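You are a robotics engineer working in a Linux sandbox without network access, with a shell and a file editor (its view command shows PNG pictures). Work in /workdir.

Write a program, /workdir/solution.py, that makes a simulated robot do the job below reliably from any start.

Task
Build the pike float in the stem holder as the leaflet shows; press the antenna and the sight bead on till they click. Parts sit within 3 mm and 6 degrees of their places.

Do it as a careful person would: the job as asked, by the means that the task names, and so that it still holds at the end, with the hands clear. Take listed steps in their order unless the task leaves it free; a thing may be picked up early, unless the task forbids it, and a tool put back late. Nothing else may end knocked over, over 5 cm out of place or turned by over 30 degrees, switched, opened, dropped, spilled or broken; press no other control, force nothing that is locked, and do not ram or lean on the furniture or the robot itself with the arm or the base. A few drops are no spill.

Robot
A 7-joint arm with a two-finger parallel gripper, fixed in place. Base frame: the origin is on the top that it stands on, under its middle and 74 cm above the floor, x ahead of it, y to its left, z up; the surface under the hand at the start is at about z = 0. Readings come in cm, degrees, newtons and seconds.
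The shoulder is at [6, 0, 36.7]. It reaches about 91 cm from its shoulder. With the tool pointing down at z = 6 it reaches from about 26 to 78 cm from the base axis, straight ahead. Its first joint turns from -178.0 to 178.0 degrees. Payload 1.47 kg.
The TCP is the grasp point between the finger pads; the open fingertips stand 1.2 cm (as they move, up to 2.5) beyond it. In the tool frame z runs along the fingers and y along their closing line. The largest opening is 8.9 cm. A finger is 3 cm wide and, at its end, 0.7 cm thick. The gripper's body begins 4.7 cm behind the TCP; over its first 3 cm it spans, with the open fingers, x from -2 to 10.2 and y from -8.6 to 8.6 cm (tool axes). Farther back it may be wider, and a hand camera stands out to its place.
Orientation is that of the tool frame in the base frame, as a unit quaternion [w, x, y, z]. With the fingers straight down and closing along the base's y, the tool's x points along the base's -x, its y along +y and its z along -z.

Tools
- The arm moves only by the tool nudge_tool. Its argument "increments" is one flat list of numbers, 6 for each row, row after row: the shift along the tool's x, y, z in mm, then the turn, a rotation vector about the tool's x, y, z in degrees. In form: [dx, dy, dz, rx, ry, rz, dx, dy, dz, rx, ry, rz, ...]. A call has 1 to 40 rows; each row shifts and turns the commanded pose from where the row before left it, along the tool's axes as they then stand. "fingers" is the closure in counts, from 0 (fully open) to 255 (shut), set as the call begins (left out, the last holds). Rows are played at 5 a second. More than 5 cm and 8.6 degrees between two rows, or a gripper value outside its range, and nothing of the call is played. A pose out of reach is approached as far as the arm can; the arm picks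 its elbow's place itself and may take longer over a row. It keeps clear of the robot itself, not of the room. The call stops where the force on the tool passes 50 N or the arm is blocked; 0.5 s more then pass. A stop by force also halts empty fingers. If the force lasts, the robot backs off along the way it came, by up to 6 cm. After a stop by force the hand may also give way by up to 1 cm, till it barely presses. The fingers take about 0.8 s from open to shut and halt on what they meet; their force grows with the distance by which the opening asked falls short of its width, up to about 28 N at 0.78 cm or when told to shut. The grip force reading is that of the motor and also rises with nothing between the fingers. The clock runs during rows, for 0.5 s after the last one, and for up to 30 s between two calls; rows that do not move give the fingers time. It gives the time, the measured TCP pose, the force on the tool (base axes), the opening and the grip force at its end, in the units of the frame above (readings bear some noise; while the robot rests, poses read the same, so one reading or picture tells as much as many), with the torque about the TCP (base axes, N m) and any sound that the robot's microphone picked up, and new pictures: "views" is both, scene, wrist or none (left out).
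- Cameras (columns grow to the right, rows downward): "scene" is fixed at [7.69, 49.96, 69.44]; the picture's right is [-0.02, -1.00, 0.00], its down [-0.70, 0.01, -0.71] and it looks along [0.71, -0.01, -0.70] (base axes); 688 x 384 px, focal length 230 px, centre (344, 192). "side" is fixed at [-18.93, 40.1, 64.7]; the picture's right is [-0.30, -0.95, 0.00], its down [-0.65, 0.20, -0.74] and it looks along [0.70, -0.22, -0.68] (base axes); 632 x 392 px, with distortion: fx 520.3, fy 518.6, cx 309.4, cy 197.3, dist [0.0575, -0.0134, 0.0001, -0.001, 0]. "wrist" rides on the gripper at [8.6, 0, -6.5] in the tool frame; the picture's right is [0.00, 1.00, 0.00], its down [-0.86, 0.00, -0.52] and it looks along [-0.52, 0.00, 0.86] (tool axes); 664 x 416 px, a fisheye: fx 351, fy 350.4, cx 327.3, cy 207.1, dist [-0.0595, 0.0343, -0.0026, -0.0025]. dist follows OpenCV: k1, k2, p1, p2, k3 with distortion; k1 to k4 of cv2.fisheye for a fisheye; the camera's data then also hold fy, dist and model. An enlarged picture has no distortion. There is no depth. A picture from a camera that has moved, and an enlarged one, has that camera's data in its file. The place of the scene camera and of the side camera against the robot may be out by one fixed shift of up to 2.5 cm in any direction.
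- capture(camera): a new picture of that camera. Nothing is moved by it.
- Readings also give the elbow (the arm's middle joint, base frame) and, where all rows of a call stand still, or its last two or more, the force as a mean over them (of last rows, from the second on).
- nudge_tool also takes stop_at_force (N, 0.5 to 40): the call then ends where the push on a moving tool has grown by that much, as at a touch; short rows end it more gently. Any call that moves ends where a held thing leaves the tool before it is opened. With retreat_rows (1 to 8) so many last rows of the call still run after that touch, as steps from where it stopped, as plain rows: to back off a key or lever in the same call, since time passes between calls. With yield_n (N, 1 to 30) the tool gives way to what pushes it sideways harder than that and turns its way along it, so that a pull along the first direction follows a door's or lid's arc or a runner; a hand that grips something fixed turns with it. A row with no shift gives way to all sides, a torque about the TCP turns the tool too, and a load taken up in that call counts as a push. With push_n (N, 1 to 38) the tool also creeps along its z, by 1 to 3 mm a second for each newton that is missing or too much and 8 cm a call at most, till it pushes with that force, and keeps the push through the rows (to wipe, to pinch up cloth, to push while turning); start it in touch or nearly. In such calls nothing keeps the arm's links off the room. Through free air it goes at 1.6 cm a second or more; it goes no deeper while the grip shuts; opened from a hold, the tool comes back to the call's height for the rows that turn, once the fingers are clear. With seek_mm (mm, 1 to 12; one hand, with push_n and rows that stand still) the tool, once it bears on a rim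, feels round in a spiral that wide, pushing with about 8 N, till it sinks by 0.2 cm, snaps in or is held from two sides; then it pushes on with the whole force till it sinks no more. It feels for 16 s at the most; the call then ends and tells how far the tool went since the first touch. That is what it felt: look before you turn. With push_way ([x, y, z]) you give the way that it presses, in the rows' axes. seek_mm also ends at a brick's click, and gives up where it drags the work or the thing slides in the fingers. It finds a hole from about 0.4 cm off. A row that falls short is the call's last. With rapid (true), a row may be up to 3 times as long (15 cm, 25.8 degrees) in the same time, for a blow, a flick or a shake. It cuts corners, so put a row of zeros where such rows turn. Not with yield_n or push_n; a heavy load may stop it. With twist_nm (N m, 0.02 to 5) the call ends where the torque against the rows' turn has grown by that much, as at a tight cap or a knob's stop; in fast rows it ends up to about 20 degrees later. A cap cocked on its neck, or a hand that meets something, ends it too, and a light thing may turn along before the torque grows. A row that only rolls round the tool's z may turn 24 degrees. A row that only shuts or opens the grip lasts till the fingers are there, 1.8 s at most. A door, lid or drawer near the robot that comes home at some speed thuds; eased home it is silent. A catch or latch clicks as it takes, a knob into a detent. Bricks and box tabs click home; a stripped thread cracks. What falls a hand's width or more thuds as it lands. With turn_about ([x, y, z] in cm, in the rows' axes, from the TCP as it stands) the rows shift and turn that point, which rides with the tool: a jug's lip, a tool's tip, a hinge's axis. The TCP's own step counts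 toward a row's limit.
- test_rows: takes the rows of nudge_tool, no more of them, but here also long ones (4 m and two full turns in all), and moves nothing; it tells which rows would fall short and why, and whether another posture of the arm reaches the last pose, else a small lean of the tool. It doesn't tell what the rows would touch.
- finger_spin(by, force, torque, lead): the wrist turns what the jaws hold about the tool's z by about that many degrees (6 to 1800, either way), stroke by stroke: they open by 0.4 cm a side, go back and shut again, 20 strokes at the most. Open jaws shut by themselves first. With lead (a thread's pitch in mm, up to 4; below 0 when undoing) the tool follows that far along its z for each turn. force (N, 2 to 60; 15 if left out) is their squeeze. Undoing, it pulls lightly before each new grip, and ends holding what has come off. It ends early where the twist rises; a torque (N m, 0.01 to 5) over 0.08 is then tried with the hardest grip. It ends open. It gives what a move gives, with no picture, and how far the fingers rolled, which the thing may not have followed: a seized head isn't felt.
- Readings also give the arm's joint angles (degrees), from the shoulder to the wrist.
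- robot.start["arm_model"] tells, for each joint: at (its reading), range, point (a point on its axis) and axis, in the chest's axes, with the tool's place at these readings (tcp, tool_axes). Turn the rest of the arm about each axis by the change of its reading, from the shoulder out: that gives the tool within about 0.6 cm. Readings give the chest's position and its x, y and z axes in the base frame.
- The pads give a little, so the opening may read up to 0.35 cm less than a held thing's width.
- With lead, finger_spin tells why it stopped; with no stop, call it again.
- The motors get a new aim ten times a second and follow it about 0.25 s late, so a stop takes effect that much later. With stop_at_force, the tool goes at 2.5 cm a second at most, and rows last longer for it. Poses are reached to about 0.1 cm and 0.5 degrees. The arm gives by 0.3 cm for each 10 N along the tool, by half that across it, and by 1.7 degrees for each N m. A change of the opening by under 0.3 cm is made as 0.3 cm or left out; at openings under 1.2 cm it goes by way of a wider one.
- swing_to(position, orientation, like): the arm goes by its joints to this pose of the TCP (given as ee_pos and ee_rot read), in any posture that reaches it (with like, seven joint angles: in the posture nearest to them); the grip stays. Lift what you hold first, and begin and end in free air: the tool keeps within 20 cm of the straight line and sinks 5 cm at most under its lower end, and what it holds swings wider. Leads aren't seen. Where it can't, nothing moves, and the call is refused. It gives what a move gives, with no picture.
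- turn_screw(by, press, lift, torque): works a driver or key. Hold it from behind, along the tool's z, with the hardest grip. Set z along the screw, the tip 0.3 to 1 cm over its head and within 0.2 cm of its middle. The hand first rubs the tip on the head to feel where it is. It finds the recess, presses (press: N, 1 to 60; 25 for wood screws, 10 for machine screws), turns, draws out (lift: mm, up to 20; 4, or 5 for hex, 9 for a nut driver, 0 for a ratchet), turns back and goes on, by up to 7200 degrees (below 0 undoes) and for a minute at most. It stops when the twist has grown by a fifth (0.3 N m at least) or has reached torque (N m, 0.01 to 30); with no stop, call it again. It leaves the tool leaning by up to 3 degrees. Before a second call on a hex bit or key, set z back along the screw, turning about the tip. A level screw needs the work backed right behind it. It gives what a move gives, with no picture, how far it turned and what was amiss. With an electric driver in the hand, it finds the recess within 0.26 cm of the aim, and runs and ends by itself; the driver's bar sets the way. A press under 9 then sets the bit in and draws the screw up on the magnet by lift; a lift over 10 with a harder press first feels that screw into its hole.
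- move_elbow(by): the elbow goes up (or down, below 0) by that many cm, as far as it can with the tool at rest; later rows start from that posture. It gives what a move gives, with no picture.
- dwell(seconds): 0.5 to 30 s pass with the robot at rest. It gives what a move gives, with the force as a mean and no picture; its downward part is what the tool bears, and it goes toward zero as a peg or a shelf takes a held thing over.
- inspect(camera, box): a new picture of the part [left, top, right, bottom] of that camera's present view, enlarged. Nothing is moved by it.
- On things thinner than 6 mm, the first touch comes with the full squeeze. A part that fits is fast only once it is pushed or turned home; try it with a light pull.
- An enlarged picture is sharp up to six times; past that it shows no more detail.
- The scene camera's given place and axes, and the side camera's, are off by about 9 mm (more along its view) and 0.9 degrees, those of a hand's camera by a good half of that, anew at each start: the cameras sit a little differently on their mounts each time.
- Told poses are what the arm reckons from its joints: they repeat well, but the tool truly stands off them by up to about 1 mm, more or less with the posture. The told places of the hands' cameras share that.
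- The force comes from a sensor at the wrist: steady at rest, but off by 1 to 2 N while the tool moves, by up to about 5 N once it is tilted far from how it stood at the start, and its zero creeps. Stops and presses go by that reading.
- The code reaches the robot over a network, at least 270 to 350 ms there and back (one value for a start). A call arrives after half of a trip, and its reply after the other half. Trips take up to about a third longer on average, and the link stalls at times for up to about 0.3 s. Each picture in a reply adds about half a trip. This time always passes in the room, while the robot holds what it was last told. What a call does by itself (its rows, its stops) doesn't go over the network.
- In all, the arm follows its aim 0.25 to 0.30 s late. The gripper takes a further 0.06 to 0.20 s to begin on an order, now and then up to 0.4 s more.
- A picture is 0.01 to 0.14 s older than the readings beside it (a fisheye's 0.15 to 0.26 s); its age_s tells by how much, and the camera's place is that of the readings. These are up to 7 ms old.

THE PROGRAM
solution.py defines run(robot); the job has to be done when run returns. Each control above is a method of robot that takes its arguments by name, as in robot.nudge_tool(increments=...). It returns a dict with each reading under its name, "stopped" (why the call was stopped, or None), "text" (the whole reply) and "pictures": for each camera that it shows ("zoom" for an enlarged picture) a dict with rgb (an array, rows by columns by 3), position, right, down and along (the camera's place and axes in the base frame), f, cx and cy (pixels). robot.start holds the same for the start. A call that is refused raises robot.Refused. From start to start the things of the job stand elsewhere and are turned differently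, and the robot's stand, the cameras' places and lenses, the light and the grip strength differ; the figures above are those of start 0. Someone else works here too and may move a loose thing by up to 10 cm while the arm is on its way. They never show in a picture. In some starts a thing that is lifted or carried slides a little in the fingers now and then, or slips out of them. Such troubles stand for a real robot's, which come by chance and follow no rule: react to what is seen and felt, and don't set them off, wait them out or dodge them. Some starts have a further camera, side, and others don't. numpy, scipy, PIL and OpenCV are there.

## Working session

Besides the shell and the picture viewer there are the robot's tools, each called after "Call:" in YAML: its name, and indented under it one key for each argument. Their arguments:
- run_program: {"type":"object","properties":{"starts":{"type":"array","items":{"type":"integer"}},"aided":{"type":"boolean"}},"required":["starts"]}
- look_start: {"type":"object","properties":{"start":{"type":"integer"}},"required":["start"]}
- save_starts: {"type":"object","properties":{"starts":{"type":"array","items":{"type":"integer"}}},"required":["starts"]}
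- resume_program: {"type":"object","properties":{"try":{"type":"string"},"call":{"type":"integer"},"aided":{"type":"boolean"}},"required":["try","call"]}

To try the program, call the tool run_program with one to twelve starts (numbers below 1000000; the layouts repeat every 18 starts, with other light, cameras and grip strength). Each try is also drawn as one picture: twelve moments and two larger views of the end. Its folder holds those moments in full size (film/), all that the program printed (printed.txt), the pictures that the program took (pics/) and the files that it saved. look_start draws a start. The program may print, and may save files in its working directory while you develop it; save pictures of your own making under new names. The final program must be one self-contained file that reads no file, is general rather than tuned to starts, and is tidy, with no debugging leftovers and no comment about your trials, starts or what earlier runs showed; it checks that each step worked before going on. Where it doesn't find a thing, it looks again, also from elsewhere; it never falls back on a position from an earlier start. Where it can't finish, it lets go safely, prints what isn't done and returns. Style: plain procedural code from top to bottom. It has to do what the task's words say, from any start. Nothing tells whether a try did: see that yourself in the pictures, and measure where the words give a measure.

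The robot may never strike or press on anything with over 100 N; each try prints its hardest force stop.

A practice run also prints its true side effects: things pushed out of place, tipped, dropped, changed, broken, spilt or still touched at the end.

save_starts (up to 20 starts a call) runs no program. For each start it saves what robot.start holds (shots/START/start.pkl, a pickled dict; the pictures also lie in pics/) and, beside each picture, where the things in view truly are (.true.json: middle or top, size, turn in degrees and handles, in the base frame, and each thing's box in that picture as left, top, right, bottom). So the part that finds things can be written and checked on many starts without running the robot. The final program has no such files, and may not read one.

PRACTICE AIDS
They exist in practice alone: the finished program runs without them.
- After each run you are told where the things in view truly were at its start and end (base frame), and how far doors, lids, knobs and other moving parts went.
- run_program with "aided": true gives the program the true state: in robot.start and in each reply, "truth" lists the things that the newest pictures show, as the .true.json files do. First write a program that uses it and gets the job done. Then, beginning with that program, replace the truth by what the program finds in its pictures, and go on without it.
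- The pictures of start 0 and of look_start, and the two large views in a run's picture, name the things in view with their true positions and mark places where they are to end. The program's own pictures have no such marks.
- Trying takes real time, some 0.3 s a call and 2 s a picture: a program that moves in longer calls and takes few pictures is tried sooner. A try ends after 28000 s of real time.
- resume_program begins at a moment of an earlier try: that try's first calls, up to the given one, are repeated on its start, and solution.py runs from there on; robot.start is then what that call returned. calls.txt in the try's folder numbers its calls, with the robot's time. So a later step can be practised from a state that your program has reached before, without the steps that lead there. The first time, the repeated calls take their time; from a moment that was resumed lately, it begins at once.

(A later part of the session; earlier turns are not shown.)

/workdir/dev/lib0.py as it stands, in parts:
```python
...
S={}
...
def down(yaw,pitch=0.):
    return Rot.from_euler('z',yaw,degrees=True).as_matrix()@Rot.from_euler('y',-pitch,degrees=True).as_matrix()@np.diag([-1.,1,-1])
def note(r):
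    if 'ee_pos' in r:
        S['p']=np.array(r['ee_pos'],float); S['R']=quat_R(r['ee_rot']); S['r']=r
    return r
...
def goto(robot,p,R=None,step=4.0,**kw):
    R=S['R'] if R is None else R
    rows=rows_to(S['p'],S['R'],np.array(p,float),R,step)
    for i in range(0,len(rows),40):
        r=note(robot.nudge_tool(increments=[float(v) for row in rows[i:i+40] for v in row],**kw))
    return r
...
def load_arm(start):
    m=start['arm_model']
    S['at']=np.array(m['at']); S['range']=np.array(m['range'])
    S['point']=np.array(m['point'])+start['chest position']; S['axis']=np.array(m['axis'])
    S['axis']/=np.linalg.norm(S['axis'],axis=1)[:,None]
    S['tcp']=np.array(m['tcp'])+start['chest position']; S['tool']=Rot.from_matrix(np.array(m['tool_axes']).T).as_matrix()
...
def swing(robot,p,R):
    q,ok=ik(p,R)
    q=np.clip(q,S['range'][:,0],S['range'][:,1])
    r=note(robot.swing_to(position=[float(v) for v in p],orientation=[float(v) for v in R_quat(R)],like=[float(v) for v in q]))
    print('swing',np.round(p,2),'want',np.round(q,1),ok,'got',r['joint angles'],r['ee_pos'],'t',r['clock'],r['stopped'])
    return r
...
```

```bash
cd /workdir; sed -e "s/stopped in row \([0-9]*\): the force on the tool changed by as much as was asked; the commanded pose now lies on the row's line, as far along as the tool got/STOP\1/g" -e "s/'size': \[[^]]*\], //g" runs/008_start10/printed.txt | grep -v '^swing' | cut -c1-250; cd runs/008_start10;  python3 -c "
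import cv2,numpy as np,glob
names=['stem_over','tip','steelring_over','brassring_over','balsabelly_over','blackband_over','orangecrown_over','whitecollar_over','limeantenna_over','sightbead_over','brassring_done','sightbead_done']
ims=[cv2.resize(cv2.imread(glob.glob('**/z_%s.png'%n,recursive=True)[0]),(440,440)) for n in names]
cv2.imwrite('/workdir/dev/a.png',np.vstack([np.hstack(ims[i:i+4]) for i in (0,4,8)]))"
```

```text
holder top t 9.7 p [43.37, 26.8, 5.56] F [-0.3, -0.3, 0.3] M [0.01, 0.0, 0.01] op 0.96 0.0 STOP9 ["STOP9"]
   settled 0 [ 0.04  0.   -0.03]
grip t 17.9 p [29.02, 22.19, 14.46] F [-0.1, -0.1, -0.2] M [0.0, -0.02, 0.0] op 0.48 25.7 None ['mean force: [-0.11, -0.09, -0.28]']
lift t 20.6 p [29.0, 22.19, 19.57] F [-0.2, 0.0, -0.4] M [-0.01, -0.03, 0.0] op 0.48 26.5 None []
   settled 0 [ 0.02 -0.03 -0.07]
stem in t 28.6 p [41.53, 26.78, 14.05] F [-0.2, -0.2, 0.5] M [-0.01, 0.01, 0.0] op 0.48 26.4 STOP23 ["STOP23"]
open t 30.2 p [41.52, 26.78, 14.05] F [0.0, 0.0, -0.2] M [0.0, 0.0, 0.0] op 3.0 0.1 None ['mean force: [-0.04, -0.09, -0.12]']
{'name': 'float stem', 'centre': [41.5, 26.6, 8.2], 'yaw': 0.0, 'tilt': 0, 'foot_top_z': [0.6, 15.8]}
===== small steel ring
   settled 1 [0.   0.03 0.  ]
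grip t 43.4 p [35.0, 9.81, 2.71] F [-0.2, -0.3, -0.3] M [0.04, -0.03, 0.0] op 1.48 28.2 None ['mean force: [-0.13, -0.23, -0.2]']
lift t 45.7 p [34.98, 9.72, 5.72] F [-0.1, 0.1, -0.5] M [-0.03, -0.01, -0.01] op 1.48 27.4 None []
{'name': 'float stem', 'centre': [41.5, 26.6, 8.2], 'yaw': 0.0, 'tilt': 0, 'foot_top_z': [0.6, 15.8]}
   settled 2 [-0.02 -0.02  0.  ]
{'name': 'small steel ring', 'centre': [41.4, 26.7, 16.6], 'yaw': 2.0, 'tilt': 1, 'foot_top_z': [16.2, 17.1]}
thread t 61.2 p [41.41, 26.74, 17.15] F [-0.2, -0.1, -0.2] M [0.01, -0.04, 0.01] op 1.44 28.4 None []
{'name': 'small steel ring', 'centre': [41.4, 26.7, 14.9], 'yaw': 2.0, 'tilt': 0, 'foot_top_z': [14.4, 15.3]} {'name': 'float stem', 'centre': [41.5, 26.7, 8.2], 'yaw': 0.0, 'tilt': 0, 'foot_top_z': [0.6, 15.8]}
slide t 66.1 p [41.41, 26.75, 11.57] F [0.0, -0.1, -0.3] M [0.01, 0.0, 0.01] op 1.44 28.0 None []
{'name': 'small steel ring', 'centre': [41.4, 26.7, 9.3], 'yaw': 2.0, 'tilt': 0, 'foot_top_z': [8.9, 9.8]}
open t 67.6 p [41.4, 26.75, 11.58] F [-0.1, -0.1, -0.2] M [0.02, -0.02, 0.01] op 2.64 0.1 None ['mean force: [-0.05, -0.09, -0.22]']
up t 69.5 p [41.3, 26.72, 28.03] F [-0.3, 0.0, -0.2] M [0.01, -0.03, 0.0] op 2.68 0.0 None []
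{'name': 'small steel ring', 'centre': [41.5, 26.7, 3.8], 'yaw': 27.0, 'tilt': 0, 'foot_top_z': [3.3, 4.2]} {'name': 'float stem', 'centre': [41.5, 26.7, 8.2], 'yaw': -5.0, 'tilt': 0, 'foot_top_z': [0.6, 15.8]}
===== large brass ring
   settled 2 [0.04 0.01 0.05]
grip t 83.1 p [39.27, 18.81, 2.66] F [-0.1, -0.5, 0.0] M [0.06, -0.01, -0.01] op 2.08 28.2 None ['mean force: [-0.18, -0.44, 0.04]']
lift t 85.4 p [39.31, 18.88, 5.79] F [0.1, -0.2, -0.4] M [0.03, 0.01, -0.01] op 2.08 27.7 None []
{'name': 'float stem', 'centre': [41.5, 26.7, 8.2], 'yaw': -5.0, 'tilt': 0, 'foot_top_z': [0.6, 15.8]}
   settled 0 [-0.03 -0.02  0.01]
{'name': 'large brass ring', 'centre': [41.4, 26.6, 16.6], 'yaw': 122.0, 'tilt': 0, 'foot_top_z': [16.2, 17.1]}
thread t 98.4 p [41.4, 26.87, 16.93] F [-0.2, -0.3, -0.2] M [0.04, -0.03, 0.0] op 2.08 28.3 None []
{'name': 'large brass ring', 'centre': [41.4, 26.8, 14.7], 'yaw': 122.0, 'tilt': 0, 'foot_top_z': [14.3, 15.2]} {'name': 'float stem', 'centre': [41.5, 26.7, 8.2], 'yaw': -5.0, 'tilt': 1, 'foot_top_z': [0.6, 15.8]}
slide t 103.1 p [41.54, 26.69, 11.52] F [-0.2, -0.4, -0.1] M [0.07, -0.03, 0.01] op 2.08 27.4 None []
{'name': 'large brass ring', 'centre': [41.5, 26.6, 9.3], 'yaw': 122.0, 'tilt': 0, 'foot_top_z': [8.8, 9.8]}
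open t 104.8 p [41.53, 26.7, 11.5] F [-0.1, -0.5, 0.1] M [0.07, -0.02, 0.01] op 3.29 0.1 None ['mean force: [-0.2, -0.42, 0.1]']
up t 106.7 p [41.48, 26.76, 28.09] F [-0.2, -0.3, 0.1] M [0.04, -0.03, 0.0] op 3.29 0.1 None []
{'name': 'large brass ring', 'centre': [41.5, 26.7, 4.7], 'yaw': 112.0, 'tilt': 0, 'foot_top_z': [4.2, 5.1]} {'name': 'float stem', 'centre': [41.5, 26.7, 8.2], 'yaw': -5.0, 'tilt': 0, 'foot_top_z': [0.6, 15.8]}
===== balsa belly
   settled 2 [0.04 0.   0.11]
grip t 120.3 p [53.37, 37.63, 5.49] F [-0.2, -0.5, 0.4] M [0.07, -0.02, 0.0] op 4.49 27.4 None ['mean force: [-0.16, -0.48, 0.38]']
lift t 122.6 p [53.41, 37.61, 8.5] F [-0.1, -0.5, -0.2] M [0.08, -0.02, 0.0] op 4.49 28.3 None []
{'name': 'float stem', 'centre': [41.5, 26.7, 8.2], 'yaw': -5.0, 'tilt': 0, 'foot_top_z': [0.6, 15.8]}
   settled 1 [ 0.02 -0.03 -0.11]
{'name': 'balsa belly', 'centre': [41.5, 26.7, 18.5], 'yaw': -125.0, 'tilt': 1, 'foot_top_z': [16.1, 20.9]}
thread t 134.9 p [41.47, 26.69, 19.81] F [-0.3, -0.4, 0.0] M [0.07, -0.05, 0.0] op 4.49 27.6 None []
{'name': 'balsa belly', 'centre': [41.5, 26.6, 16.7], 'yaw': -125.0, 'tilt': 1, 'foot_top_z': [14.3, 19.1]} {'name': 'float stem', 'centre': [41.5, 26.7, 8.2], 'yaw': -5.0, 'tilt': 0, 'foot_top_z': [0.6, 15.8]}
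slide t 141.6 p [41.46, 26.71, 11.64] F [-0.4, -0.3, 0.1] M [0.05, -0.05, 0.0] op 4.49 27.4 None []
{'name': 'balsa belly', 'centre': [41.5, 26.7, 8.6], 'yaw': -124.0, 'tilt': 1, 'foot_top_z': [6.1, 11.0]}
open t 143.3 p [41.46, 26.71, 11.66] F [-0.3, -0.3, 0.3] M [0.05, -0.04, 0.0] op 5.76 0.0 None ['mean force: [-0.19, -0.47, 0.18]']
up t 145.2 p [41.37, 26.76, 28.05] F [-0.4, -0.4, -0.3] M [0.06, -0.06, -0.01] op 5.76 0.0 None []
{'name': 'balsa belly', 'centre': [41.5, 26.6, 7.5], 'yaw': -126.0, 'tilt': 0, 'foot_top_z': [5.1, 9.9]} {'name': 'float stem', 'centre': [41.5, 26.7, 8.2], 'yaw': -5.0, 'tilt': 0, 'foot_top_z': [0.6, 15.8]}
===== black band
   settled 2 [ 0.07 -0.04 -0.01]
grip t 160.9 p [43.28, 41.53, 2.51] F [-0.4, -0.5, 0.2] M [0.05, -0.05, 0.01] op 4.6 28.1 None ['mean force: [-0.32, -0.48, 0.23]']
lift t 163.2 p [43.24, 41.5, 5.53] F [-0.5, -0.5, 0.0] M [0.08, -0.07, 0.0] op 4.6 28.0 None []
{'name': 'float stem', 'centre': [41.5, 26.7, 8.2], 'yaw': -5.0, 'tilt': 0, 'foot_top_z': [0.6, 15.8]}
   settled 0 [-0.02 -0.02  0.02]
{'name': 'black band', 'centre': [41.4, 26.7, 16.7], 'yaw': 57.0, 'tilt': 0, 'foot_top_z': [16.2, 17.2]}
thread t 175.0 p [41.5, 26.77, 16.76] F [-0.2, -0.4, 0.1] M [0.06, -0.02, 0.0] op 4.6 28.1 None []
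{'name': 'black band', 'centre': [41.5, 26.7, 14.7], 'yaw': 58.0, 'tilt': 0, 'foot_top_z': [14.2, 15.2]} {'name': 'float stem', 'centre': [41.5, 26.7, 8.2], 'yaw': -5.0, 'tilt': 0, 'foot_top_z': [0.6, 15.8]}
slide t 179.4 p [41.54, 26.79, 12.43] F [-0.2, -0.6, 1.1] M [0.1, -0.05, 0.01] op 4.6 28.0 STOP17 ["STOP17"]
{'name': 'black band', 'centre': [41.5, 26.7, 10.3], 'yaw': 57.0, 'tilt': 0, 'foot_top_z': [9.9, 10.8]}
open t 180.8 p [41.53, 26.78, 12.41] F [-0.2, -0.6, 0.1] M [0.09, -0.03, 0.01] op 5.8 0.0 None ['mean force: [-0.16, -0.46, 0.38]']
up t 182.6 p [41.34, 26.73, 28.0] F [-0.3, -0.6, 0.2] M [0.08, -0.05, 0.0] op 5.8 0.0 None []
{'name': 'black band', 'centre': [41.5, 26.7, 10.4], 'yaw': 57.0, 'tilt': 0, 'foot_top_z': [9.9, 10.8]} {'name': 'float stem', 'centre': [41.5, 26.7, 8.2], 'yaw': -5.0, 'tilt': 0, 'foot_top_z': [0.6, 15.8]}
===== orange crown
   settled 2 [0.03 0.06 0.01]
grip t 197.7 p [62.16, 25.8, 2.6] F [-0.3, -0.2, 0.2] M [0.03, -0.03, 0.0] op 4.56 27.7 None ['mean force: [-0.14, -0.31, 0.17]']
lift t 200.0 p [62.19, 25.77, 5.54] F [-0.5, -0.4, -0.1] M [0.06, -0.08, 0.0] op 4.56 27.9 None []
{'name': 'float stem', 'centre': [41.5, 26.7, 8.2], 'yaw': -5.0, 'tilt': 0, 'foot_top_z': [0.6, 15.8]}
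   settled 2 [ 0.01 -0.03  0.07]
{'name': 'orange crown', 'centre': [41.4, 26.7, 17.8], 'yaw': 60.0, 'tilt': 0, 'foot_top_z': [16.3, 19.3]}
thread t 215.0 p [41.42, 26.79, 16.93] F [-0.3, -0.6, -0.1] M [0.08, -0.05, 0.0] op 4.56 28.8 None []
{'name': 'orange crown', 'centre': [41.4, 26.7, 15.8], 'yaw': 61.0, 'tilt': 1, 'foot_top_z': [14.3, 17.3]} {'name': 'float stem', 'centre': [41.5, 26.7, 8.2], 'yaw': -5.0, 'tilt': 1, 'foot_top_z': [0.6, 15.8]}
slide t 218.9 p [41.51, 26.85, 13.41] F [-0.5, -0.7, 1.1] M [0.04, -0.06, 0.0] op 4.56 26.9 STOP14 ["STOP14"]
{'name': 'orange crown', 'centre': [41.5, 26.8, 12.3], 'yaw': 61.0, 'tilt': 1, 'foot_top_z': [10.8, 13.8]}
open t 220.6 p [41.44, 26.77, 13.39] F [-0.4, -0.5, 0.0] M [0.07, -0.07, 0.0] op 5.88 0.1 None ['mean force: [-0.45, -0.56, 0.21]']
up t 222.4 p [41.41, 26.71, 27.95] F [-0.6, -0.4, -0.3] M [0.06, -0.1, -0.01] op 5.88 0.0 None []
{'name': 'orange crown', 'centre': [41.5, 26.7, 12.3], 'yaw': 61.0, 'tilt': 0, 'foot_top_z': [10.8, 13.8]} {'name': 'float stem', 'centre': [41.5, 26.7, 8.2], 'yaw': -5.0, 'tilt': 0, 'foot_top_z': [0.6, 15.8]}
===== white collar
   settled 2 [-0.01 -0.01  0.03]
grip t 235.1 p [38.29, 8.7, 2.75] F [-0.5, -0.5, 0.2] M [0.06, -0.08, -0.01] op 1.4 28.3 None ['mean force: [-0.53, -0.51, 0.12]']
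lift t 237.2 p [38.27, 8.74, 5.76] F [-0.4, -0.6, -0.1] M [0.08, -0.06, -0.01] op 1.4 28.1 None []
{'name': 'float stem', 'centre': [41.5, 26.7, 8.2], 'yaw': -5.0, 'tilt': 0, 'foot_top_z': [0.6, 15.8]}
   settled 1 [0.02 0.03 0.04]
{'name': 'white collar', 'centre': [41.5, 26.7, 16.8], 'yaw': -7.0, 'tilt': 0, 'foot_top_z': [16.3, 17.3]}
thread t 251.6 p [41.47, 26.75, 16.93] F [-0.6, -0.5, -0.1] M [0.07, -0.09, 0.0] op 1.4 27.9 None []
{'name': 'white collar', 'centre': [41.5, 26.7, 14.7], 'yaw': -8.0, 'tilt': 0, 'foot_top_z': [14.2, 15.2]} {'name': 'float stem', 'centre': [41.5, 26.7, 8.2], 'yaw': -5.0, 'tilt': 0, 'foot_top_z': [0.6, 15.8]}
slide t 253.4 p [41.56, 26.79, 16.49] F [-0.7, -0.4, 0.9] M [0.06, -0.09, -0.01] op 1.4 27.6 STOP4 ["STOP4"]
{'name': 'white collar', 'centre': [41.6, 26.7, 14.3], 'yaw': -8.0, 'tilt': 0, 'foot_top_z': [13.8, 14.8]}
open t 255.1 p [41.41, 26.76, 16.5] F [-0.7, -0.2, 0.0] M [0.04, -0.11, 0.0] op 2.48 0.1 None ['mean force: [-0.72, -0.34, 0.2]']
up t 256.6 p [41.47, 26.78, 27.93] F [-0.3, -0.2, -0.2] M [0.05, -0.02, 0.0] op 2.48 0.0 None []
{'name': 'white collar', 'centre': [41.5, 26.7, 14.3], 'yaw': -8.0, 'tilt': 0, 'foot_top_z': [13.8, 14.8]} {'name': 'float stem', 'centre': [41.6, 26.7, 8.2], 'yaw': -5.0, 'tilt': 0, 'foot_top_z': [0.6, 15.8]}
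===== lime antenna
   settled 2 [-0.04  0.02 -0.05]
grip t 271.3 p [28.97, 38.2, 6.03] F [-0.4, -0.6, -0.3] M [0.09, -0.06, -0.01] op 1.15 28.0 None ['mean force: [-0.34, -0.54, -0.19]']
lift t 273.4 p [28.94, 38.18, 8.98] F [-0.5, -0.7, -0.2] M [0.1, -0.08, 0.0] op 1.15 27.9 None []
{'name': 'float stem', 'centre': [41.6, 26.7, 8.2], 'yaw': -5.0, 'tilt': 0, 'foot_top_z': [0.6, 15.8]}
   settled 1 [ 0.01  0.01 -0.03]
{'name': 'lime antenna', 'centre': [41.4, 26.7, 19.0], 'yaw': 4.0, 'tilt': 0, 'foot_top_z': [16.2, 21.8]}
thread t 286.8 p [41.57, 26.81, 20.04] F [-0.4, -0.4, 0.7] M [0.05, -0.06, -0.01] op 1.15 28.1 STOP17 ["STOP17"]
{'name': 'lime antenna', 'centre': [41.5, 26.7, 17.8], 'yaw': 4.0, 'tilt': 0, 'foot_top_z': [15.0, 20.6]} {'name': 'float stem', 'centre': [41.6, 26.7, 8.2], 'yaw': -5.0, 'tilt': 0, 'foot_top_z': [0.6, 15.8]}
press t 290.9 p [42.06, 27.25, 19.86] F [-1.3, -1.2, 25.8] M [-0.03, 0.14, -0.01] op 1.15 27.6 None ['mean force: [-1.17, -0.92, 22.12]', 'heard: snap']
{'name': 'lime antenna', 'centre': [42.0, 27.2, 17.6], 'yaw': 5.0, 'tilt': 0, 'foot_top_z': [14.8, 20.4]}
open t 293.4 p [42.02, 27.21, 19.91] F [-0.5, -0.7, -0.1] M [0.1, -0.09, 0.0] op 2.44 0.0 None ['mean force: [-0.7, -0.78, 0.23]']
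up t 294.9 p [40.89, 26.31, 26.4] F [-0.5, -0.6, -0.1] M [0.07, -0.07, -0.01] op 2.44 0.1 None []
{'name': 'lime antenna', 'centre': [41.5, 26.7, 17.7], 'yaw': 5.0, 'tilt': 0, 'foot_top_z': [14.9, 20.5]} {'name': 'float stem', 'centre': [41.5, 26.7, 8.2], 'yaw': -4.0, 'tilt': 0, 'foot_top_z': [0.6, 15.8]}
===== red sight bead
   settled 1 [-0.03 -0.02 -0.04]
grip t 308.5 p [18.88, 39.88, 2.78] F [-0.5, -0.6, 0.3] M [0.08, -0.07, 0.0] op 2.23 28.2 None ['mean force: [-0.51, -0.67, 0.27]']
lift t 310.8 p [18.87, 39.87, 5.82] F [-0.7, -0.7, 0.1] M [0.1, -0.11, -0.01] op 2.23 27.9 None []
{'name': 'float stem', 'centre': [41.5, 26.7, 8.2], 'yaw': -4.0, 'tilt': 0, 'foot_top_z': [0.6, 15.8]}
{'name': 'lime antenna', 'centre': [41.5, 26.7, 17.7], 'yaw': 5.0, 'tilt': 0, 'foot_top_z': [14.9, 20.5]}
   settled 4 [-0.03  0.03  0.12]
{'name': 'red sight bead', 'centre': [41.4, 26.8, 21.9], 'yaw': -130.0, 'tilt': 0, 'foot_top_z': [20.9, 22.9]}
thread t 329.7 p [41.53, 26.83, 22.62] F [-0.4, -0.5, 1.2] M [0.05, -0.06, 0.0] op 2.23 28.1 STOP16 ["STOP16"]
{'name': 'red sight bead', 'centre': [41.5, 26.8, 20.8], 'yaw': -130.0, 'tilt': 0, 'foot_top_z': [19.8, 21.8]} {'name': 'float stem', 'centre': [41.5, 26.7, 8.2], 'yaw': -4.0, 'tilt': 0, 'foot_top_z': [0.6, 15.8]}
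press t 333.8 p [42.07, 27.26, 21.92] F [0.1, 0.1, 23.8] M [0.11, -0.08, 0.02] op 2.16 28.0 None ['mean force: [-0.01, -0.09, 20.45]', 'heard: snap']
{'name': 'red sight bead', 'centre': [42.0, 27.3, 20.6], 'yaw': -138.0, 'tilt': 3, 'foot_top_z': [19.6, 21.7]}
open t 335.8 p [42.09, 27.28, 21.84] F [-0.5, -0.7, 0.1] M [0.09, -0.07, 0.0] op 3.48 0.0 None ['mean force: [-0.33, -0.51, 0.61]']
up t 337.1 p [40.9, 26.35, 26.46] F [-0.3, -0.3, 0.0] M [0.04, -0.05, 0.0] op 3.48 0.1 None []
{'name': 'red sight bead', 'centre': [41.5, 26.7, 20.7], 'yaw': -138.0, 'tilt': 0, 'foot_top_z': [19.7, 21.7]} {'name': 'float stem', 'centre': [41.5, 26.6, 8.2], 'yaw': -7.0, 'tilt': 0, 'foot_top_z': [0.6, 15.8]}
```

View /workdir/dev/a.png

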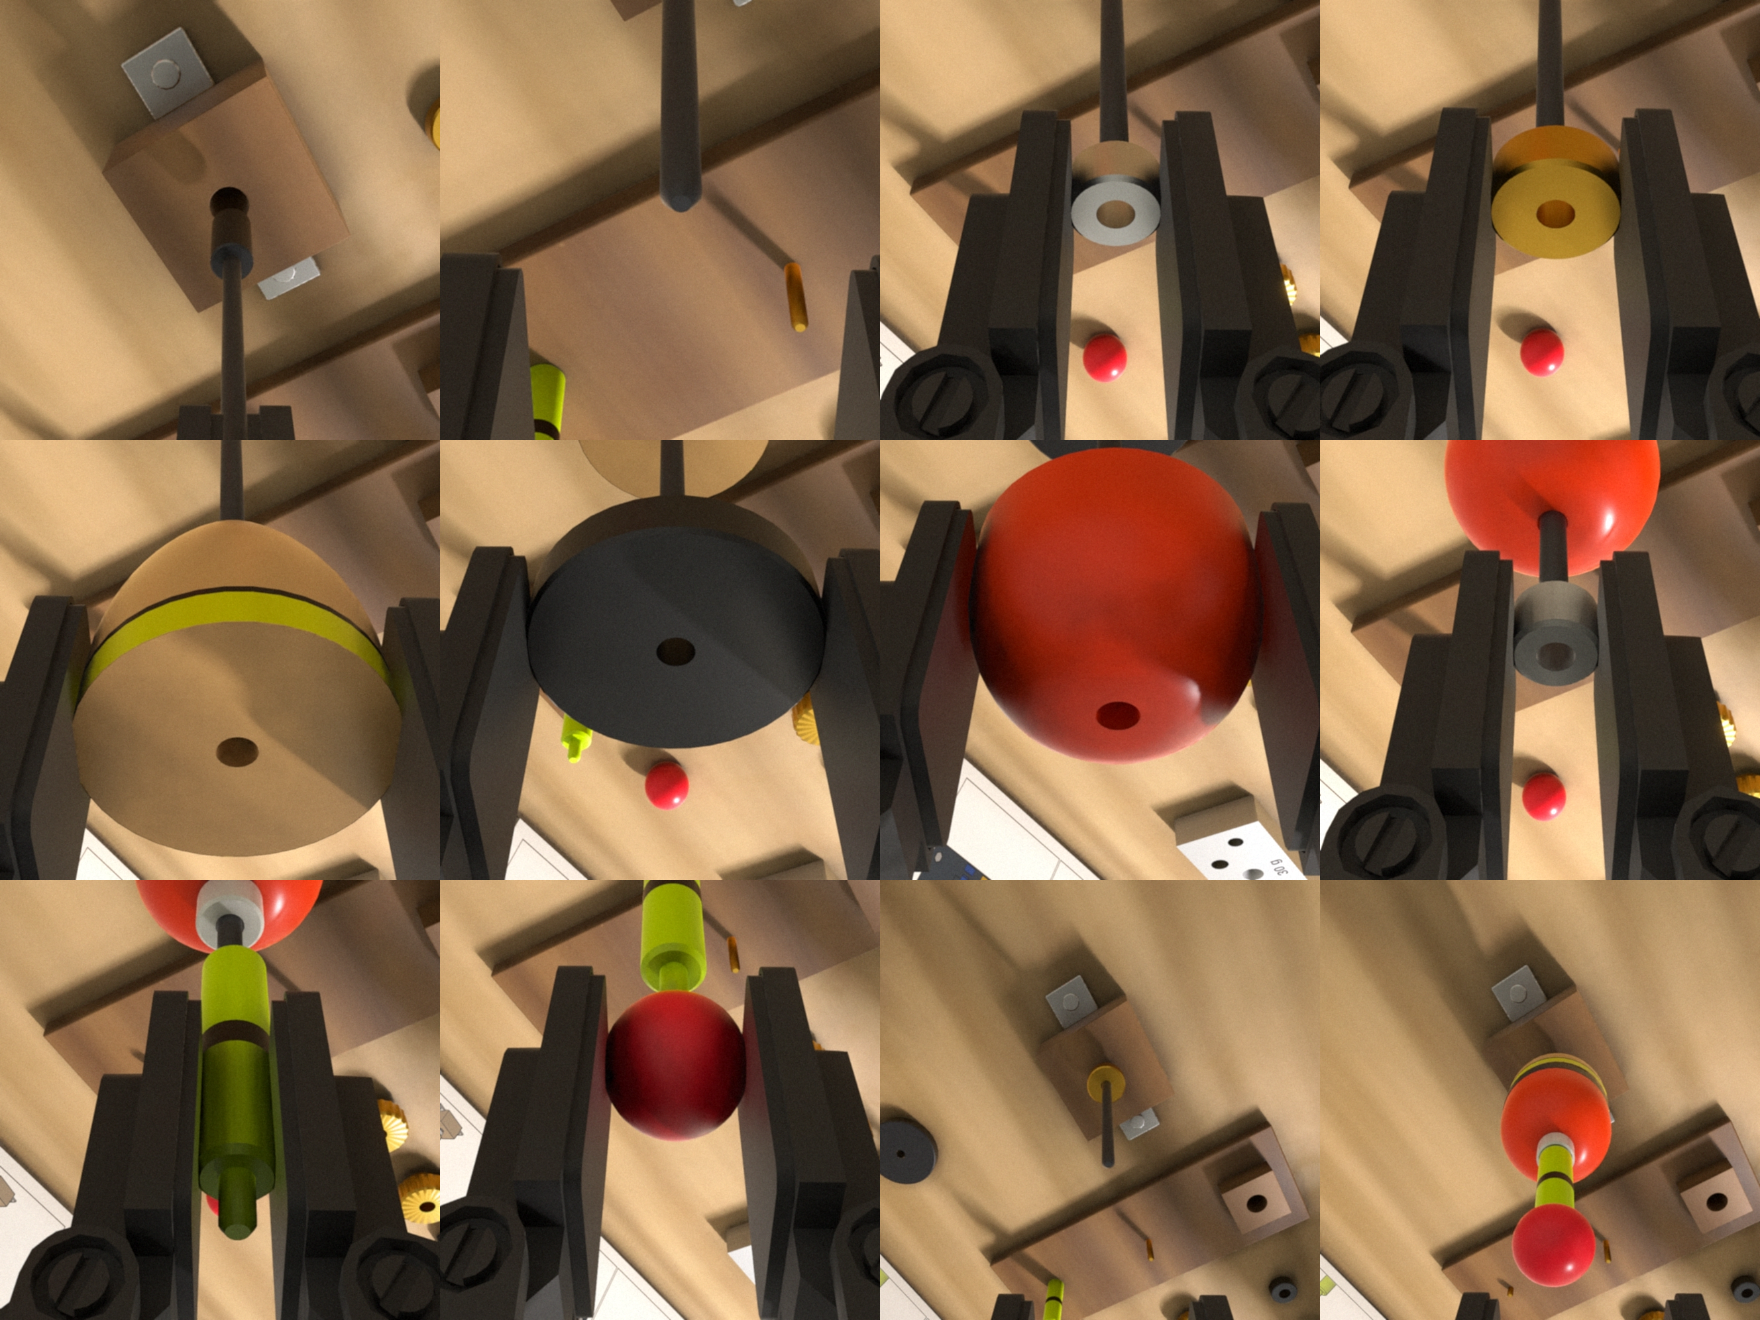

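View /workdir/runs/008_start10/film.png

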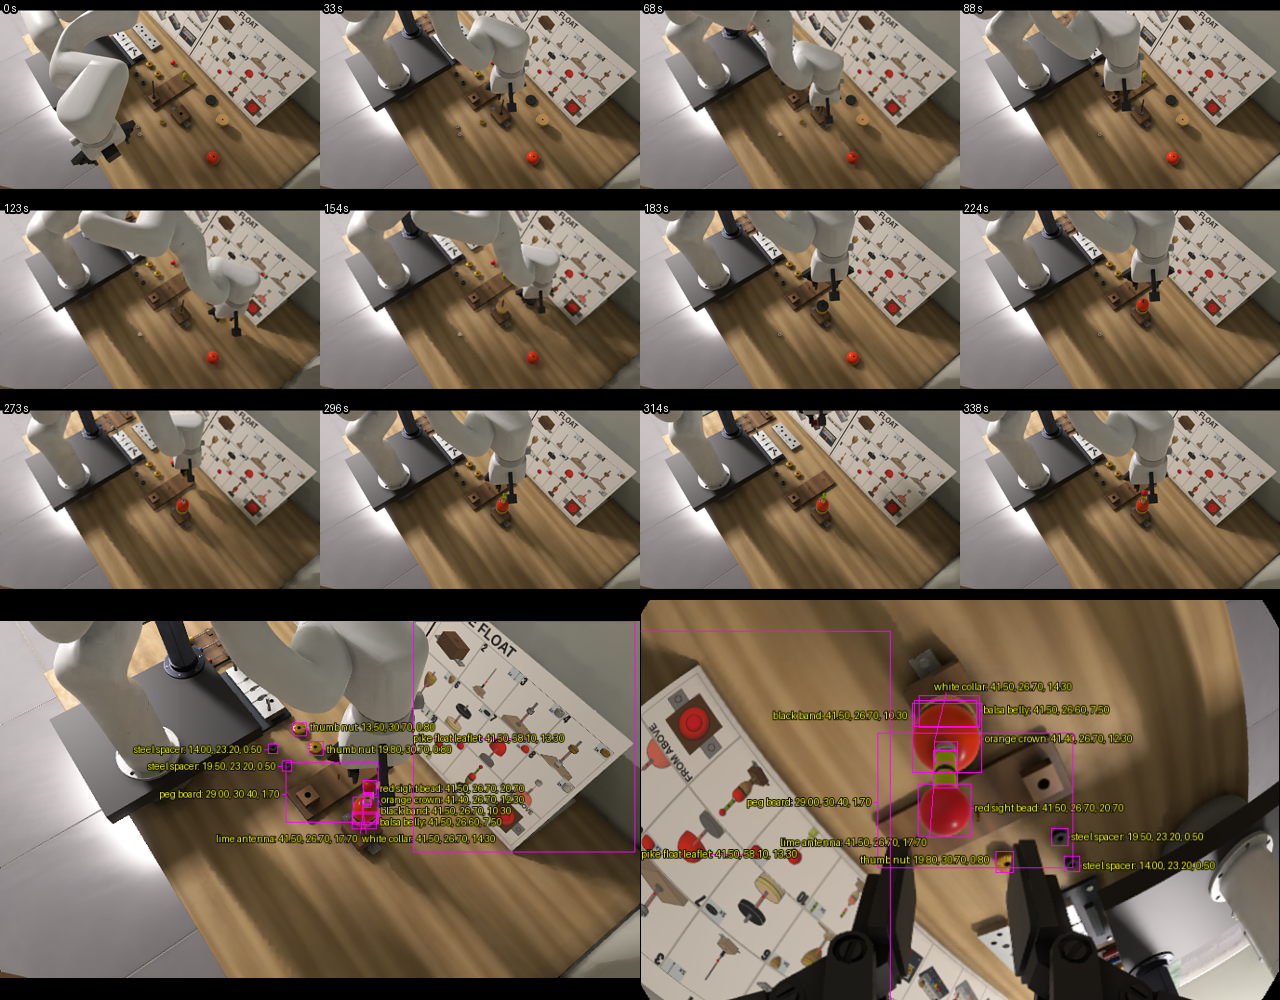

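```bash
cd /workdir; cat dev/lib0.py > solution.py; cat >> solution.py <<'E'
def run(robot):
    import pickle
    note(robot.start); load_arm(robot.start)
    T={t['name']:t for t in robot.start['truth']}
    a=np.radians(round(T['float stem']['yaw']/45)*45)
    u=np.array([np.cos(a),np.sin(a)]); v=np.array([-u[1],u[0]])
    H=np.array(T['float stem']['centre'][:2])+12.5*u+5*v
    J=np.array([6.,0])
    d=S['p'][:2]-J
    goto(robot,[*(J+d/np.linalg.norm(d)*32),40])
    views=[]
    def view(p,R):
        swing(robot,p,R)
        r=note(robot.nudge_tool(increments=[0.]*6,views='wrist'))
        for t in r['truth']: T[t['name']+(str(t['centre']) if t['name'] in('thumb nut','steel spacer') else '')]=t
        views.append((r['pictures']['wrist'],S['p'],S['R'],r['truth']))
    d=H-J; az=np.degrees(np.arctan2(d[1],d[0]))
    view([*(J+d/np.linalg.norm(d)*32),40],down(az+20,-10))
    for k in range(4):
        view([*H,31],down(az+45+90*k))
    for k in range(4):
        y=az+315-90*k
        view([*(H+10*np.array([np.cos(np.radians(y)),np.sin(np.radians(y))])),33],down(y,-10))
    pickle.dump((views,T,H),open('survey.pkl','wb'))
E
```

```text
(no output)
```

Call:
run_program:
  starts: [0,1,2,3,4,5,6,7,8,9,11,12]
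  aided: true

```text
start 0: the program ran to its end; ended at 40 s after 19 calls; force stops 0; side effects: none; picture: runs/009_start0/film.png
truly, at the start (base frame, cm): float stem middle [24.7, 26.3, 8.6], turned -13.0 degrees; small steel ring middle [49.0, 38.9, 0.5], turned 101.0 degrees; large brass ring middle [55.2, 45.3, 0.5], turned 129.0 degrees; balsa belly middle [26.8, 15.5, 2.4], turned 158.0 degrees; black band middle [49.5, 25.9, 0.5], turned -154.0 degrees; orange crown middle [38.4, 10.9, 1.5], turned 111.0 degrees; white collar middle [35.6, 20.1, 0.5], turned 165.0 degrees; lime antenna middle [28.3, 41.9, 3.8], turned -13.0 degrees; red sight bead middle [40.9, 18.5, 1.0], turned 40.0 degrees; peg board middle [26.6, 34.3, 1.7], turned -13.0 degrees; steel spacer middle [14.5, 23.2, 0.5], turned 0.0 degrees; thumb nut middle [14.8, 30.7, 0.8], turned 0.0 degrees; steel spacer middle [9.0, 23.2, 0.5], turned 0.0 degrees; thumb nut middle [8.5, 30.7, 0.8], turned 0.0 degrees
truly, at the end (base frame, cm): float stem middle [24.7, 26.3, 8.6], turned -13.0 degrees; small steel ring middle [49.0, 38.9, 0.5], turned 101.0 degrees; large brass ring middle [55.2, 45.3, 0.5], turned 129.0 degrees; balsa belly middle [26.8, 15.5, 2.4], turned 158.0 degrees; black band middle [49.5, 25.9, 0.5], turned -154.0 degrees; orange crown middle [38.4, 10.9, 1.5], turned 111.0 degrees; white collar middle [35.6, 20.1, 0.5], turned 165.0 degrees; lime antenna middle [28.3, 41.9, 3.8], turned -13.0 degrees; red sight bead middle [40.9, 18.5, 1.0], turned 40.0 degrees; pike float leaflet middle [36.5, 58.1, 13.3], turned 0.0 degrees; peg board middle [26.6, 34.3, 1.7], turned -13.0 degrees; thumb nut middle [14.8, 30.7, 0.8], turned 0.0 degrees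; steel spacer middle [14.5, 23.2, 0.5], turned 0.0 degrees; thumb nut middle [8.5, 30.7, 0.8], turned 0.0 degrees
swing [28.59 22.66 40.  ] want [ 47.4 -22.9   0.  125.9  -3.   86.5 162.7] True got [42.5, -22.9, 3.9, 125.8, -1.6, 86.6, 161.3] [28.6, 22.63, 40.04] t 8.4 None
swing [37.2 31.3 31. ] want [ 45.1  -4.2   0.  124.5   0.   59.6 135. ] True got [43.9, -4.1, 1.2, 124.5, 0.0, 59.6, 134.8] [37.23, 31.31, 30.97] t 11.3 None
swing [37.2 31.3 31. ] want [ 45.1  -4.1   0.  124.5   0.   59.6  45. ] True got [45.1, -4.2, -0.1, 124.6, 0.3, 59.6, 44.7] [37.21, 31.31, 30.99] t 15.3 None
swing [37.2 31.3 31. ] want [ 45.1  -4.1   0.  124.5   0.   59.6 -45. ] True got [46.3, -4.0, -1.3, 124.3, 0.0, 59.9, -45.2] [37.23, 31.26, 30.95] t 19.3 None
swing [37.2 31.3 31. ] want [  45.1   -4.2    0.   124.5    0.    59.6 -135. ] True got [47.6, -4.1, -2.4, 124.4, -0.4, 59.7, -134.6] [37.23, 31.34, 31.01] t 23.4 None
swing [47.2  31.32 33.  ] want [  34.7   15.6    0.    95.4    5.8   77.2 -147. ] True got [33.6, 15.6, 1.3, 95.4, 5.4, 77.2, -146.6] [47.23, 31.32, 33.03] t 26.2 None
swing [37.22 21.3  33.  ] want [ 29.8 -21.6   0.  139.4  10.3  57.6 -65.5] True got [28.5, -21.8, 1.2, 139.6, 10.8, 57.7, -65.7] [37.14, 21.29, 33.0] t 30.0 None
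swing [27.2  31.28 33.  ] want [ 60.4 -21.6   0.  139.4 -10.3  57.6  65.5] True got [57.9, -21.5, 2.3, 139.4, -9.3, 57.5, 64.6] [27.21, 31.29, 32.98] t 34.8 None
swing [37.18 41.3  33.  ] want [ 55.5  15.6   0.   95.4  -5.8  77.3 147.1] True got [55.4, 15.6, 0.1, 95.6, -5.7, 77.0, 147.3] [37.15, 41.34, 33.0] t 38.7 None

start 1: the program ran to its end; ended at 35 s after 19 calls; force stops 0; side effects: none; picture: runs/009_start1/film.png
truly, at the start (base frame, cm): float stem middle [14.0, -37.3, 8.6], turned -90.0 degrees; small steel ring middle [9.9, -62.4, 0.5], turned 29.0 degrees; large brass ring middle [27.2, -64.1, 0.5], turned -70.0 degrees; balsa belly middle [4.7, -28.6, 2.4], turned -129.0 degrees; black band middle [-0.7, -41.7, 0.5], turned 50.0 degrees; orange crown middle [23.6, -50.1, 1.5], turned -84.0 degrees; white collar middle [2.9, -29.8, 0.5], turned 77.0 degrees; lime antenna middle [30.0, -37.4, 3.8], turned -90.0 degrees; red sight bead middle [21.0, -61.4, 1.0], turned 62.0 degrees; sinker mould leaflet middle [48.1, -4.0, 13.3], turned -90.0 degrees; pike float leaflet middle [47.5, -51.6, 13.3], turned -88.0 degrees; thumb nut middle [20.7, -24.8, 0.8], turned -90.0 degrees; thumb nut middle [20.7, -18.5, 0.8], turned -90.0 degrees; peg board middle [22.3, -37.3, 1.7], turned -90.0 degrees; mould top middle [28.7, -4.0, 0.8], turned -90.0 degrees; steel spacer middle [13.2, -24.5, 0.5], turned -90.0 degrees
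truly, at the end (base frame, cm): float stem middle [14.0, -37.3, 8.6], turned -90.0 degrees; small steel ring middle [9.9, -62.4, 0.5], turned 29.0 degrees; large brass ring middle [27.2, -64.1, 0.5], turned -70.0 degrees; balsa belly middle [4.7, -28.6, 2.4], turned -129.0 degrees; black band middle [-0.7, -41.7, 0.5], turned 50.0 degrees; orange crown middle [23.6, -50.1, 1.5], turned -84.0 degrees; white collar middle [2.9, -29.8, 0.5], turned 77.0 degrees; lime antenna middle [30.0, -37.4, 3.8], turned -90.0 degrees; red sight bead middle [21.0, -61.4, 1.0], turned 62.0 degrees; pike float leaflet middle [47.5, -51.6, 13.3], turned -88.0 degrees; peg board middle [22.3, -37.3, 1.7], turned -90.0 degrees; thumb nut middle [20.7, -24.8, 0.8], turned -90.0 degrees
swing [ 14.08 -30.96  40.  ] want [-73.1 -22.9   0.  125.9  -3.   86.5 162.7] True got [-72.6, -23.0, -0.5, 126.0, -3.2, 86.3, 163.2] [14.03, -31.0, 39.98] t 3.2 None
swing [ 19.  -49.8  31. ] want [-75.4   9.4   0.  108.4  -0.   62.3 135. ] True got [-70.2, 9.7, -5.5, 107.9, 0.9, 62.7, 134.2] [19.02, -49.85, 31.0] t 6.0 None
swing [ 19.  -49.8  31. ] want [-75.4   9.4   0.  108.3  -0.   62.3  45. ] True got [-73.5, 9.4, -2.0, 108.4, 0.3, 62.2, 44.5] [18.99, -49.81, 31.0] t 10.0 None
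swing [ 19.  -49.8  31. ] want [-75.4   9.4   0.  108.3  -0.   62.3 -45. ] True got [-76.9, 9.4, 1.6, 108.5, -0.2, 62.1, -44.9] [19.01, -49.81, 30.97] t 14.0 None
swing [ 19.  -49.8  31. ] want [ -75.4    9.4    0.   108.3   -0.    62.3 -135. ] True got [-74.7, 9.4, -0.7, 108.3, 0.2, 62.3, -135.2] [19.0, -49.82, 31.03] t 18.0 None
swing [ 13.94 -58.43  33.  ] want [ -84.6   31.4    0.    72.2    5.8   84.5 -145.2] True got [-82.7, 31.5, -2.7, 72.1, 7.2, 84.7, -146.1] [13.99, -58.41, 32.97] t 21.0 None
swing [ 10.37 -44.74  33.  ] want [-88.1  -7.6   0.  126.5  10.2  56.2 -63. ] True got [-83.6, -7.8, -4.3, 126.5, 9.4, 56.2, -62.4] [10.3, -44.7, 33.04] t 25.1 None
swing [ 24.06 -41.17  33.  ] want [-62.7  -7.6   0.  126.5 -10.2  56.2  63. ] True got [-63.2, -7.7, 0.5, 126.6, -10.0, 56.1, 63.1] [24.05, -41.17, 33.02] t 29.8 None
swing [ 27.63 -54.86  33.  ] want [-66.1  31.4   0.   72.2  -5.9  84.5 145.2] True got [-63.6, 31.5, -3.6, 72.2, -4.0, 84.3, 144.2] [27.68, -54.91, 33.06] t 33.6 None

start 2: the program ran to its end; ended at 41 s after 19 calls; force stops 0; side effects: none; picture: runs/009_start2/film.png
truly, at the start (base frame, cm): float stem middle [37.3, 21.6, 8.6], turned -8.0 degrees; small steel ring middle [57.2, 34.7, 0.5], turned 171.0 degrees; large brass ring middle [63.9, 36.8, 0.5], turned 157.0 degrees; balsa belly middle [40.7, 31.9, 3.4], turned 26.0 degrees; black band middle [57.9, 16.8, 0.5], turned 111.0 degrees; orange crown middle [44.3, 9.4, 1.5], turned 20.0 degrees; white collar middle [48.3, 42.5, 0.5], turned -158.0 degrees; lime antenna middle [39.5, 37.4, 3.8], turned -8.0 degrees; red sight bead middle [75.3, 22.3, 1.0], turned 166.0 degrees; thumb nut middle [29.8, 30.7, 0.8], turned 0.0 degrees; peg board middle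 [38.4, 29.7, 1.7], turned -8.0 degrees; thumb nut middle [23.5, 30.7, 0.8], turned 0.0 degrees; steel spacer middle [29.5, 23.2, 0.5], turned 0.0 degrees; steel spacer middle [24.0, 23.2, 0.5], turned 0.0 degrees; pike float leaflet middle [54.2, 57.8, 13.3], turned 1.0 degrees; mould top middle [9.0, 38.7, 0.8], turned 0.0 degrees
truly, at the end (base frame, cm): float stem middle [37.3, 21.6, 8.6], turned -8.0 degrees; small steel ring middle [57.2, 34.7, 0.5], turned 171.0 degrees; large brass ring middle [63.9, 36.8, 0.5], turned 157.0 degrees; balsa belly middle [40.7, 31.9, 3.4], turned 26.0 degrees; black band middle [57.9, 16.8, 0.5], turned 111.0 degrees; orange crown middle [44.3, 9.4, 1.5], turned 20.0 degrees; white collar middle [48.3, 42.5, 0.5], turned -158.0 degrees; lime antenna middle [39.5, 37.4, 3.8], turned -8.0 degrees; red sight bead middle [75.3, 22.3, 1.0], turned 166.0 degrees; pike float leaflet middle [54.2, 57.8, 13.3], turned 1.0 degrees; peg board middle [38.4, 29.7, 1.7], turned -8.0 degrees; thumb nut middle [29.8, 30.7, 0.8], turned 0.0 degrees; steel spacer middle [29.5, 23.2, 0.5], turned 0.0 degrees; thumb nut middle [23.5, 30.7, 0.8], turned 0.0 degrees; steel spacer middle [24.0, 23.2, 0.5], turned 0.0 degrees
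swing [33.35 16.61 40.  ] want [ 33.6 -22.9   0.  125.9  -3.   86.5 162.7] True got [30.3, -22.8, 2.8, 125.9, -2.1, 86.5, 161.5] [33.34, 16.63, 39.98] t 8.3 None
swing [49.8 26.6 31. ] want [ 31.3   8.9   0.  108.9   0.   62.1 135. ] True got [30.1, 9.0, 1.4, 108.9, -0.5, 62.2, 135.7] [49.78, 26.64, 30.95] t 11.4 None
swing [49.8 26.6 31. ] want [ 31.3   8.9   0.  108.9   0.   62.1  45. ] True got [30.5, 9.1, 0.8, 108.7, -0.1, 62.4, 45.0] [49.79, 26.63, 31.04] t 15.5 None
swing [49.8 26.6 31. ] want [ 31.3   8.9   0.  108.9   0.   62.1 -45. ] True got [29.5, 9.0, 2.0, 108.8, -0.5, 62.3, -44.7] [49.77, 26.61, 31.0] t 19.6 None
swing [49.8 26.6 31. ] want [  31.3    8.9    0.   108.9    0.    62.1 -135. ] True got [28.1, 8.8, 3.4, 109.1, -0.7, 62.0, -134.5] [49.75, 26.61, 31.03] t 23.7 None
swing [59.51 24.23 33.  ] want [  22.    30.9    0.    73.1    5.9   84.2 -145.3] True got [20.5, 30.9, 2.2, 73.2, 4.7, 84.0, -144.6] [59.52, 24.21, 32.97] t 26.9 None
swing [47.43 16.89 33.  ] want [ 18.5  -8.1   0.  126.9  10.2  56.2 -63.1] True got [22.3, -8.0, -3.7, 126.9, 9.7, 56.2, -62.8] [47.4, 16.88, 32.96] t 30.8 None
swing [40.09 28.97 33.  ] want [ 44.1  -8.1   0.  127.  -10.2  56.2  63.1] True got [38.2, -8.0, 5.7, 126.8, -9.2, 56.3, 62.3] [40.05, 29.02, 32.95] t 35.6 None
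swing [52.17 36.31 33.  ] want [ 40.6  30.9   0.   73.1  -5.8  84.2 145.3] True got [42.2, 30.7, -2.3, 73.5, -4.8, 83.8, 144.8] [52.18, 36.29, 32.92] t 39.5 None

start 3: the program ran to its end; ended at 41 s after 19 calls; force stops 0; side effects: none; picture: runs/009_start3/film.png
truly, at the start (base frame, cm): float stem middle [44.3, 18.3, 8.6], turned -2.0 degrees; small steel ring middle [65.1, 16.4, 0.5], turned -115.0 degrees; large brass ring middle [73.2, 24.3, 0.5], turned -53.0 degrees; balsa belly middle [38.0, 16.8, 2.4], turned 108.0 degrees; black band middle [74.9, 31.3, 0.5], turned 112.0 degrees; orange crown middle [58.0, 8.6, 1.5], turned 153.0 degrees; white collar middle [62.8, 36.4, 0.5], turned -33.0 degrees; lime antenna middle [44.8, 34.3, 3.8], turned -2.0 degrees; red sight bead middle [56.9, 35.6, 1.0], turned -67.0 degrees; thumb nut middle [34.8, 25.7, 0.8], turned 0.0 degrees; thumb nut middle [28.5, 25.7, 0.8], turned 0.0 degrees; peg board middle [44.6, 26.5, 1.7], turned -2.0 degrees; sinker mould leaflet middle [14.0, 53.1, 13.3], turned 0.0 degrees; steel spacer middle [29.0, 18.2, 0.5], turned 0.0 degrees; mould top middle [14.0, 33.7, 0.8], turned 0.0 degrees; pike float leaflet middle [56.6, 52.9, 13.3], turned 0.0 degrees
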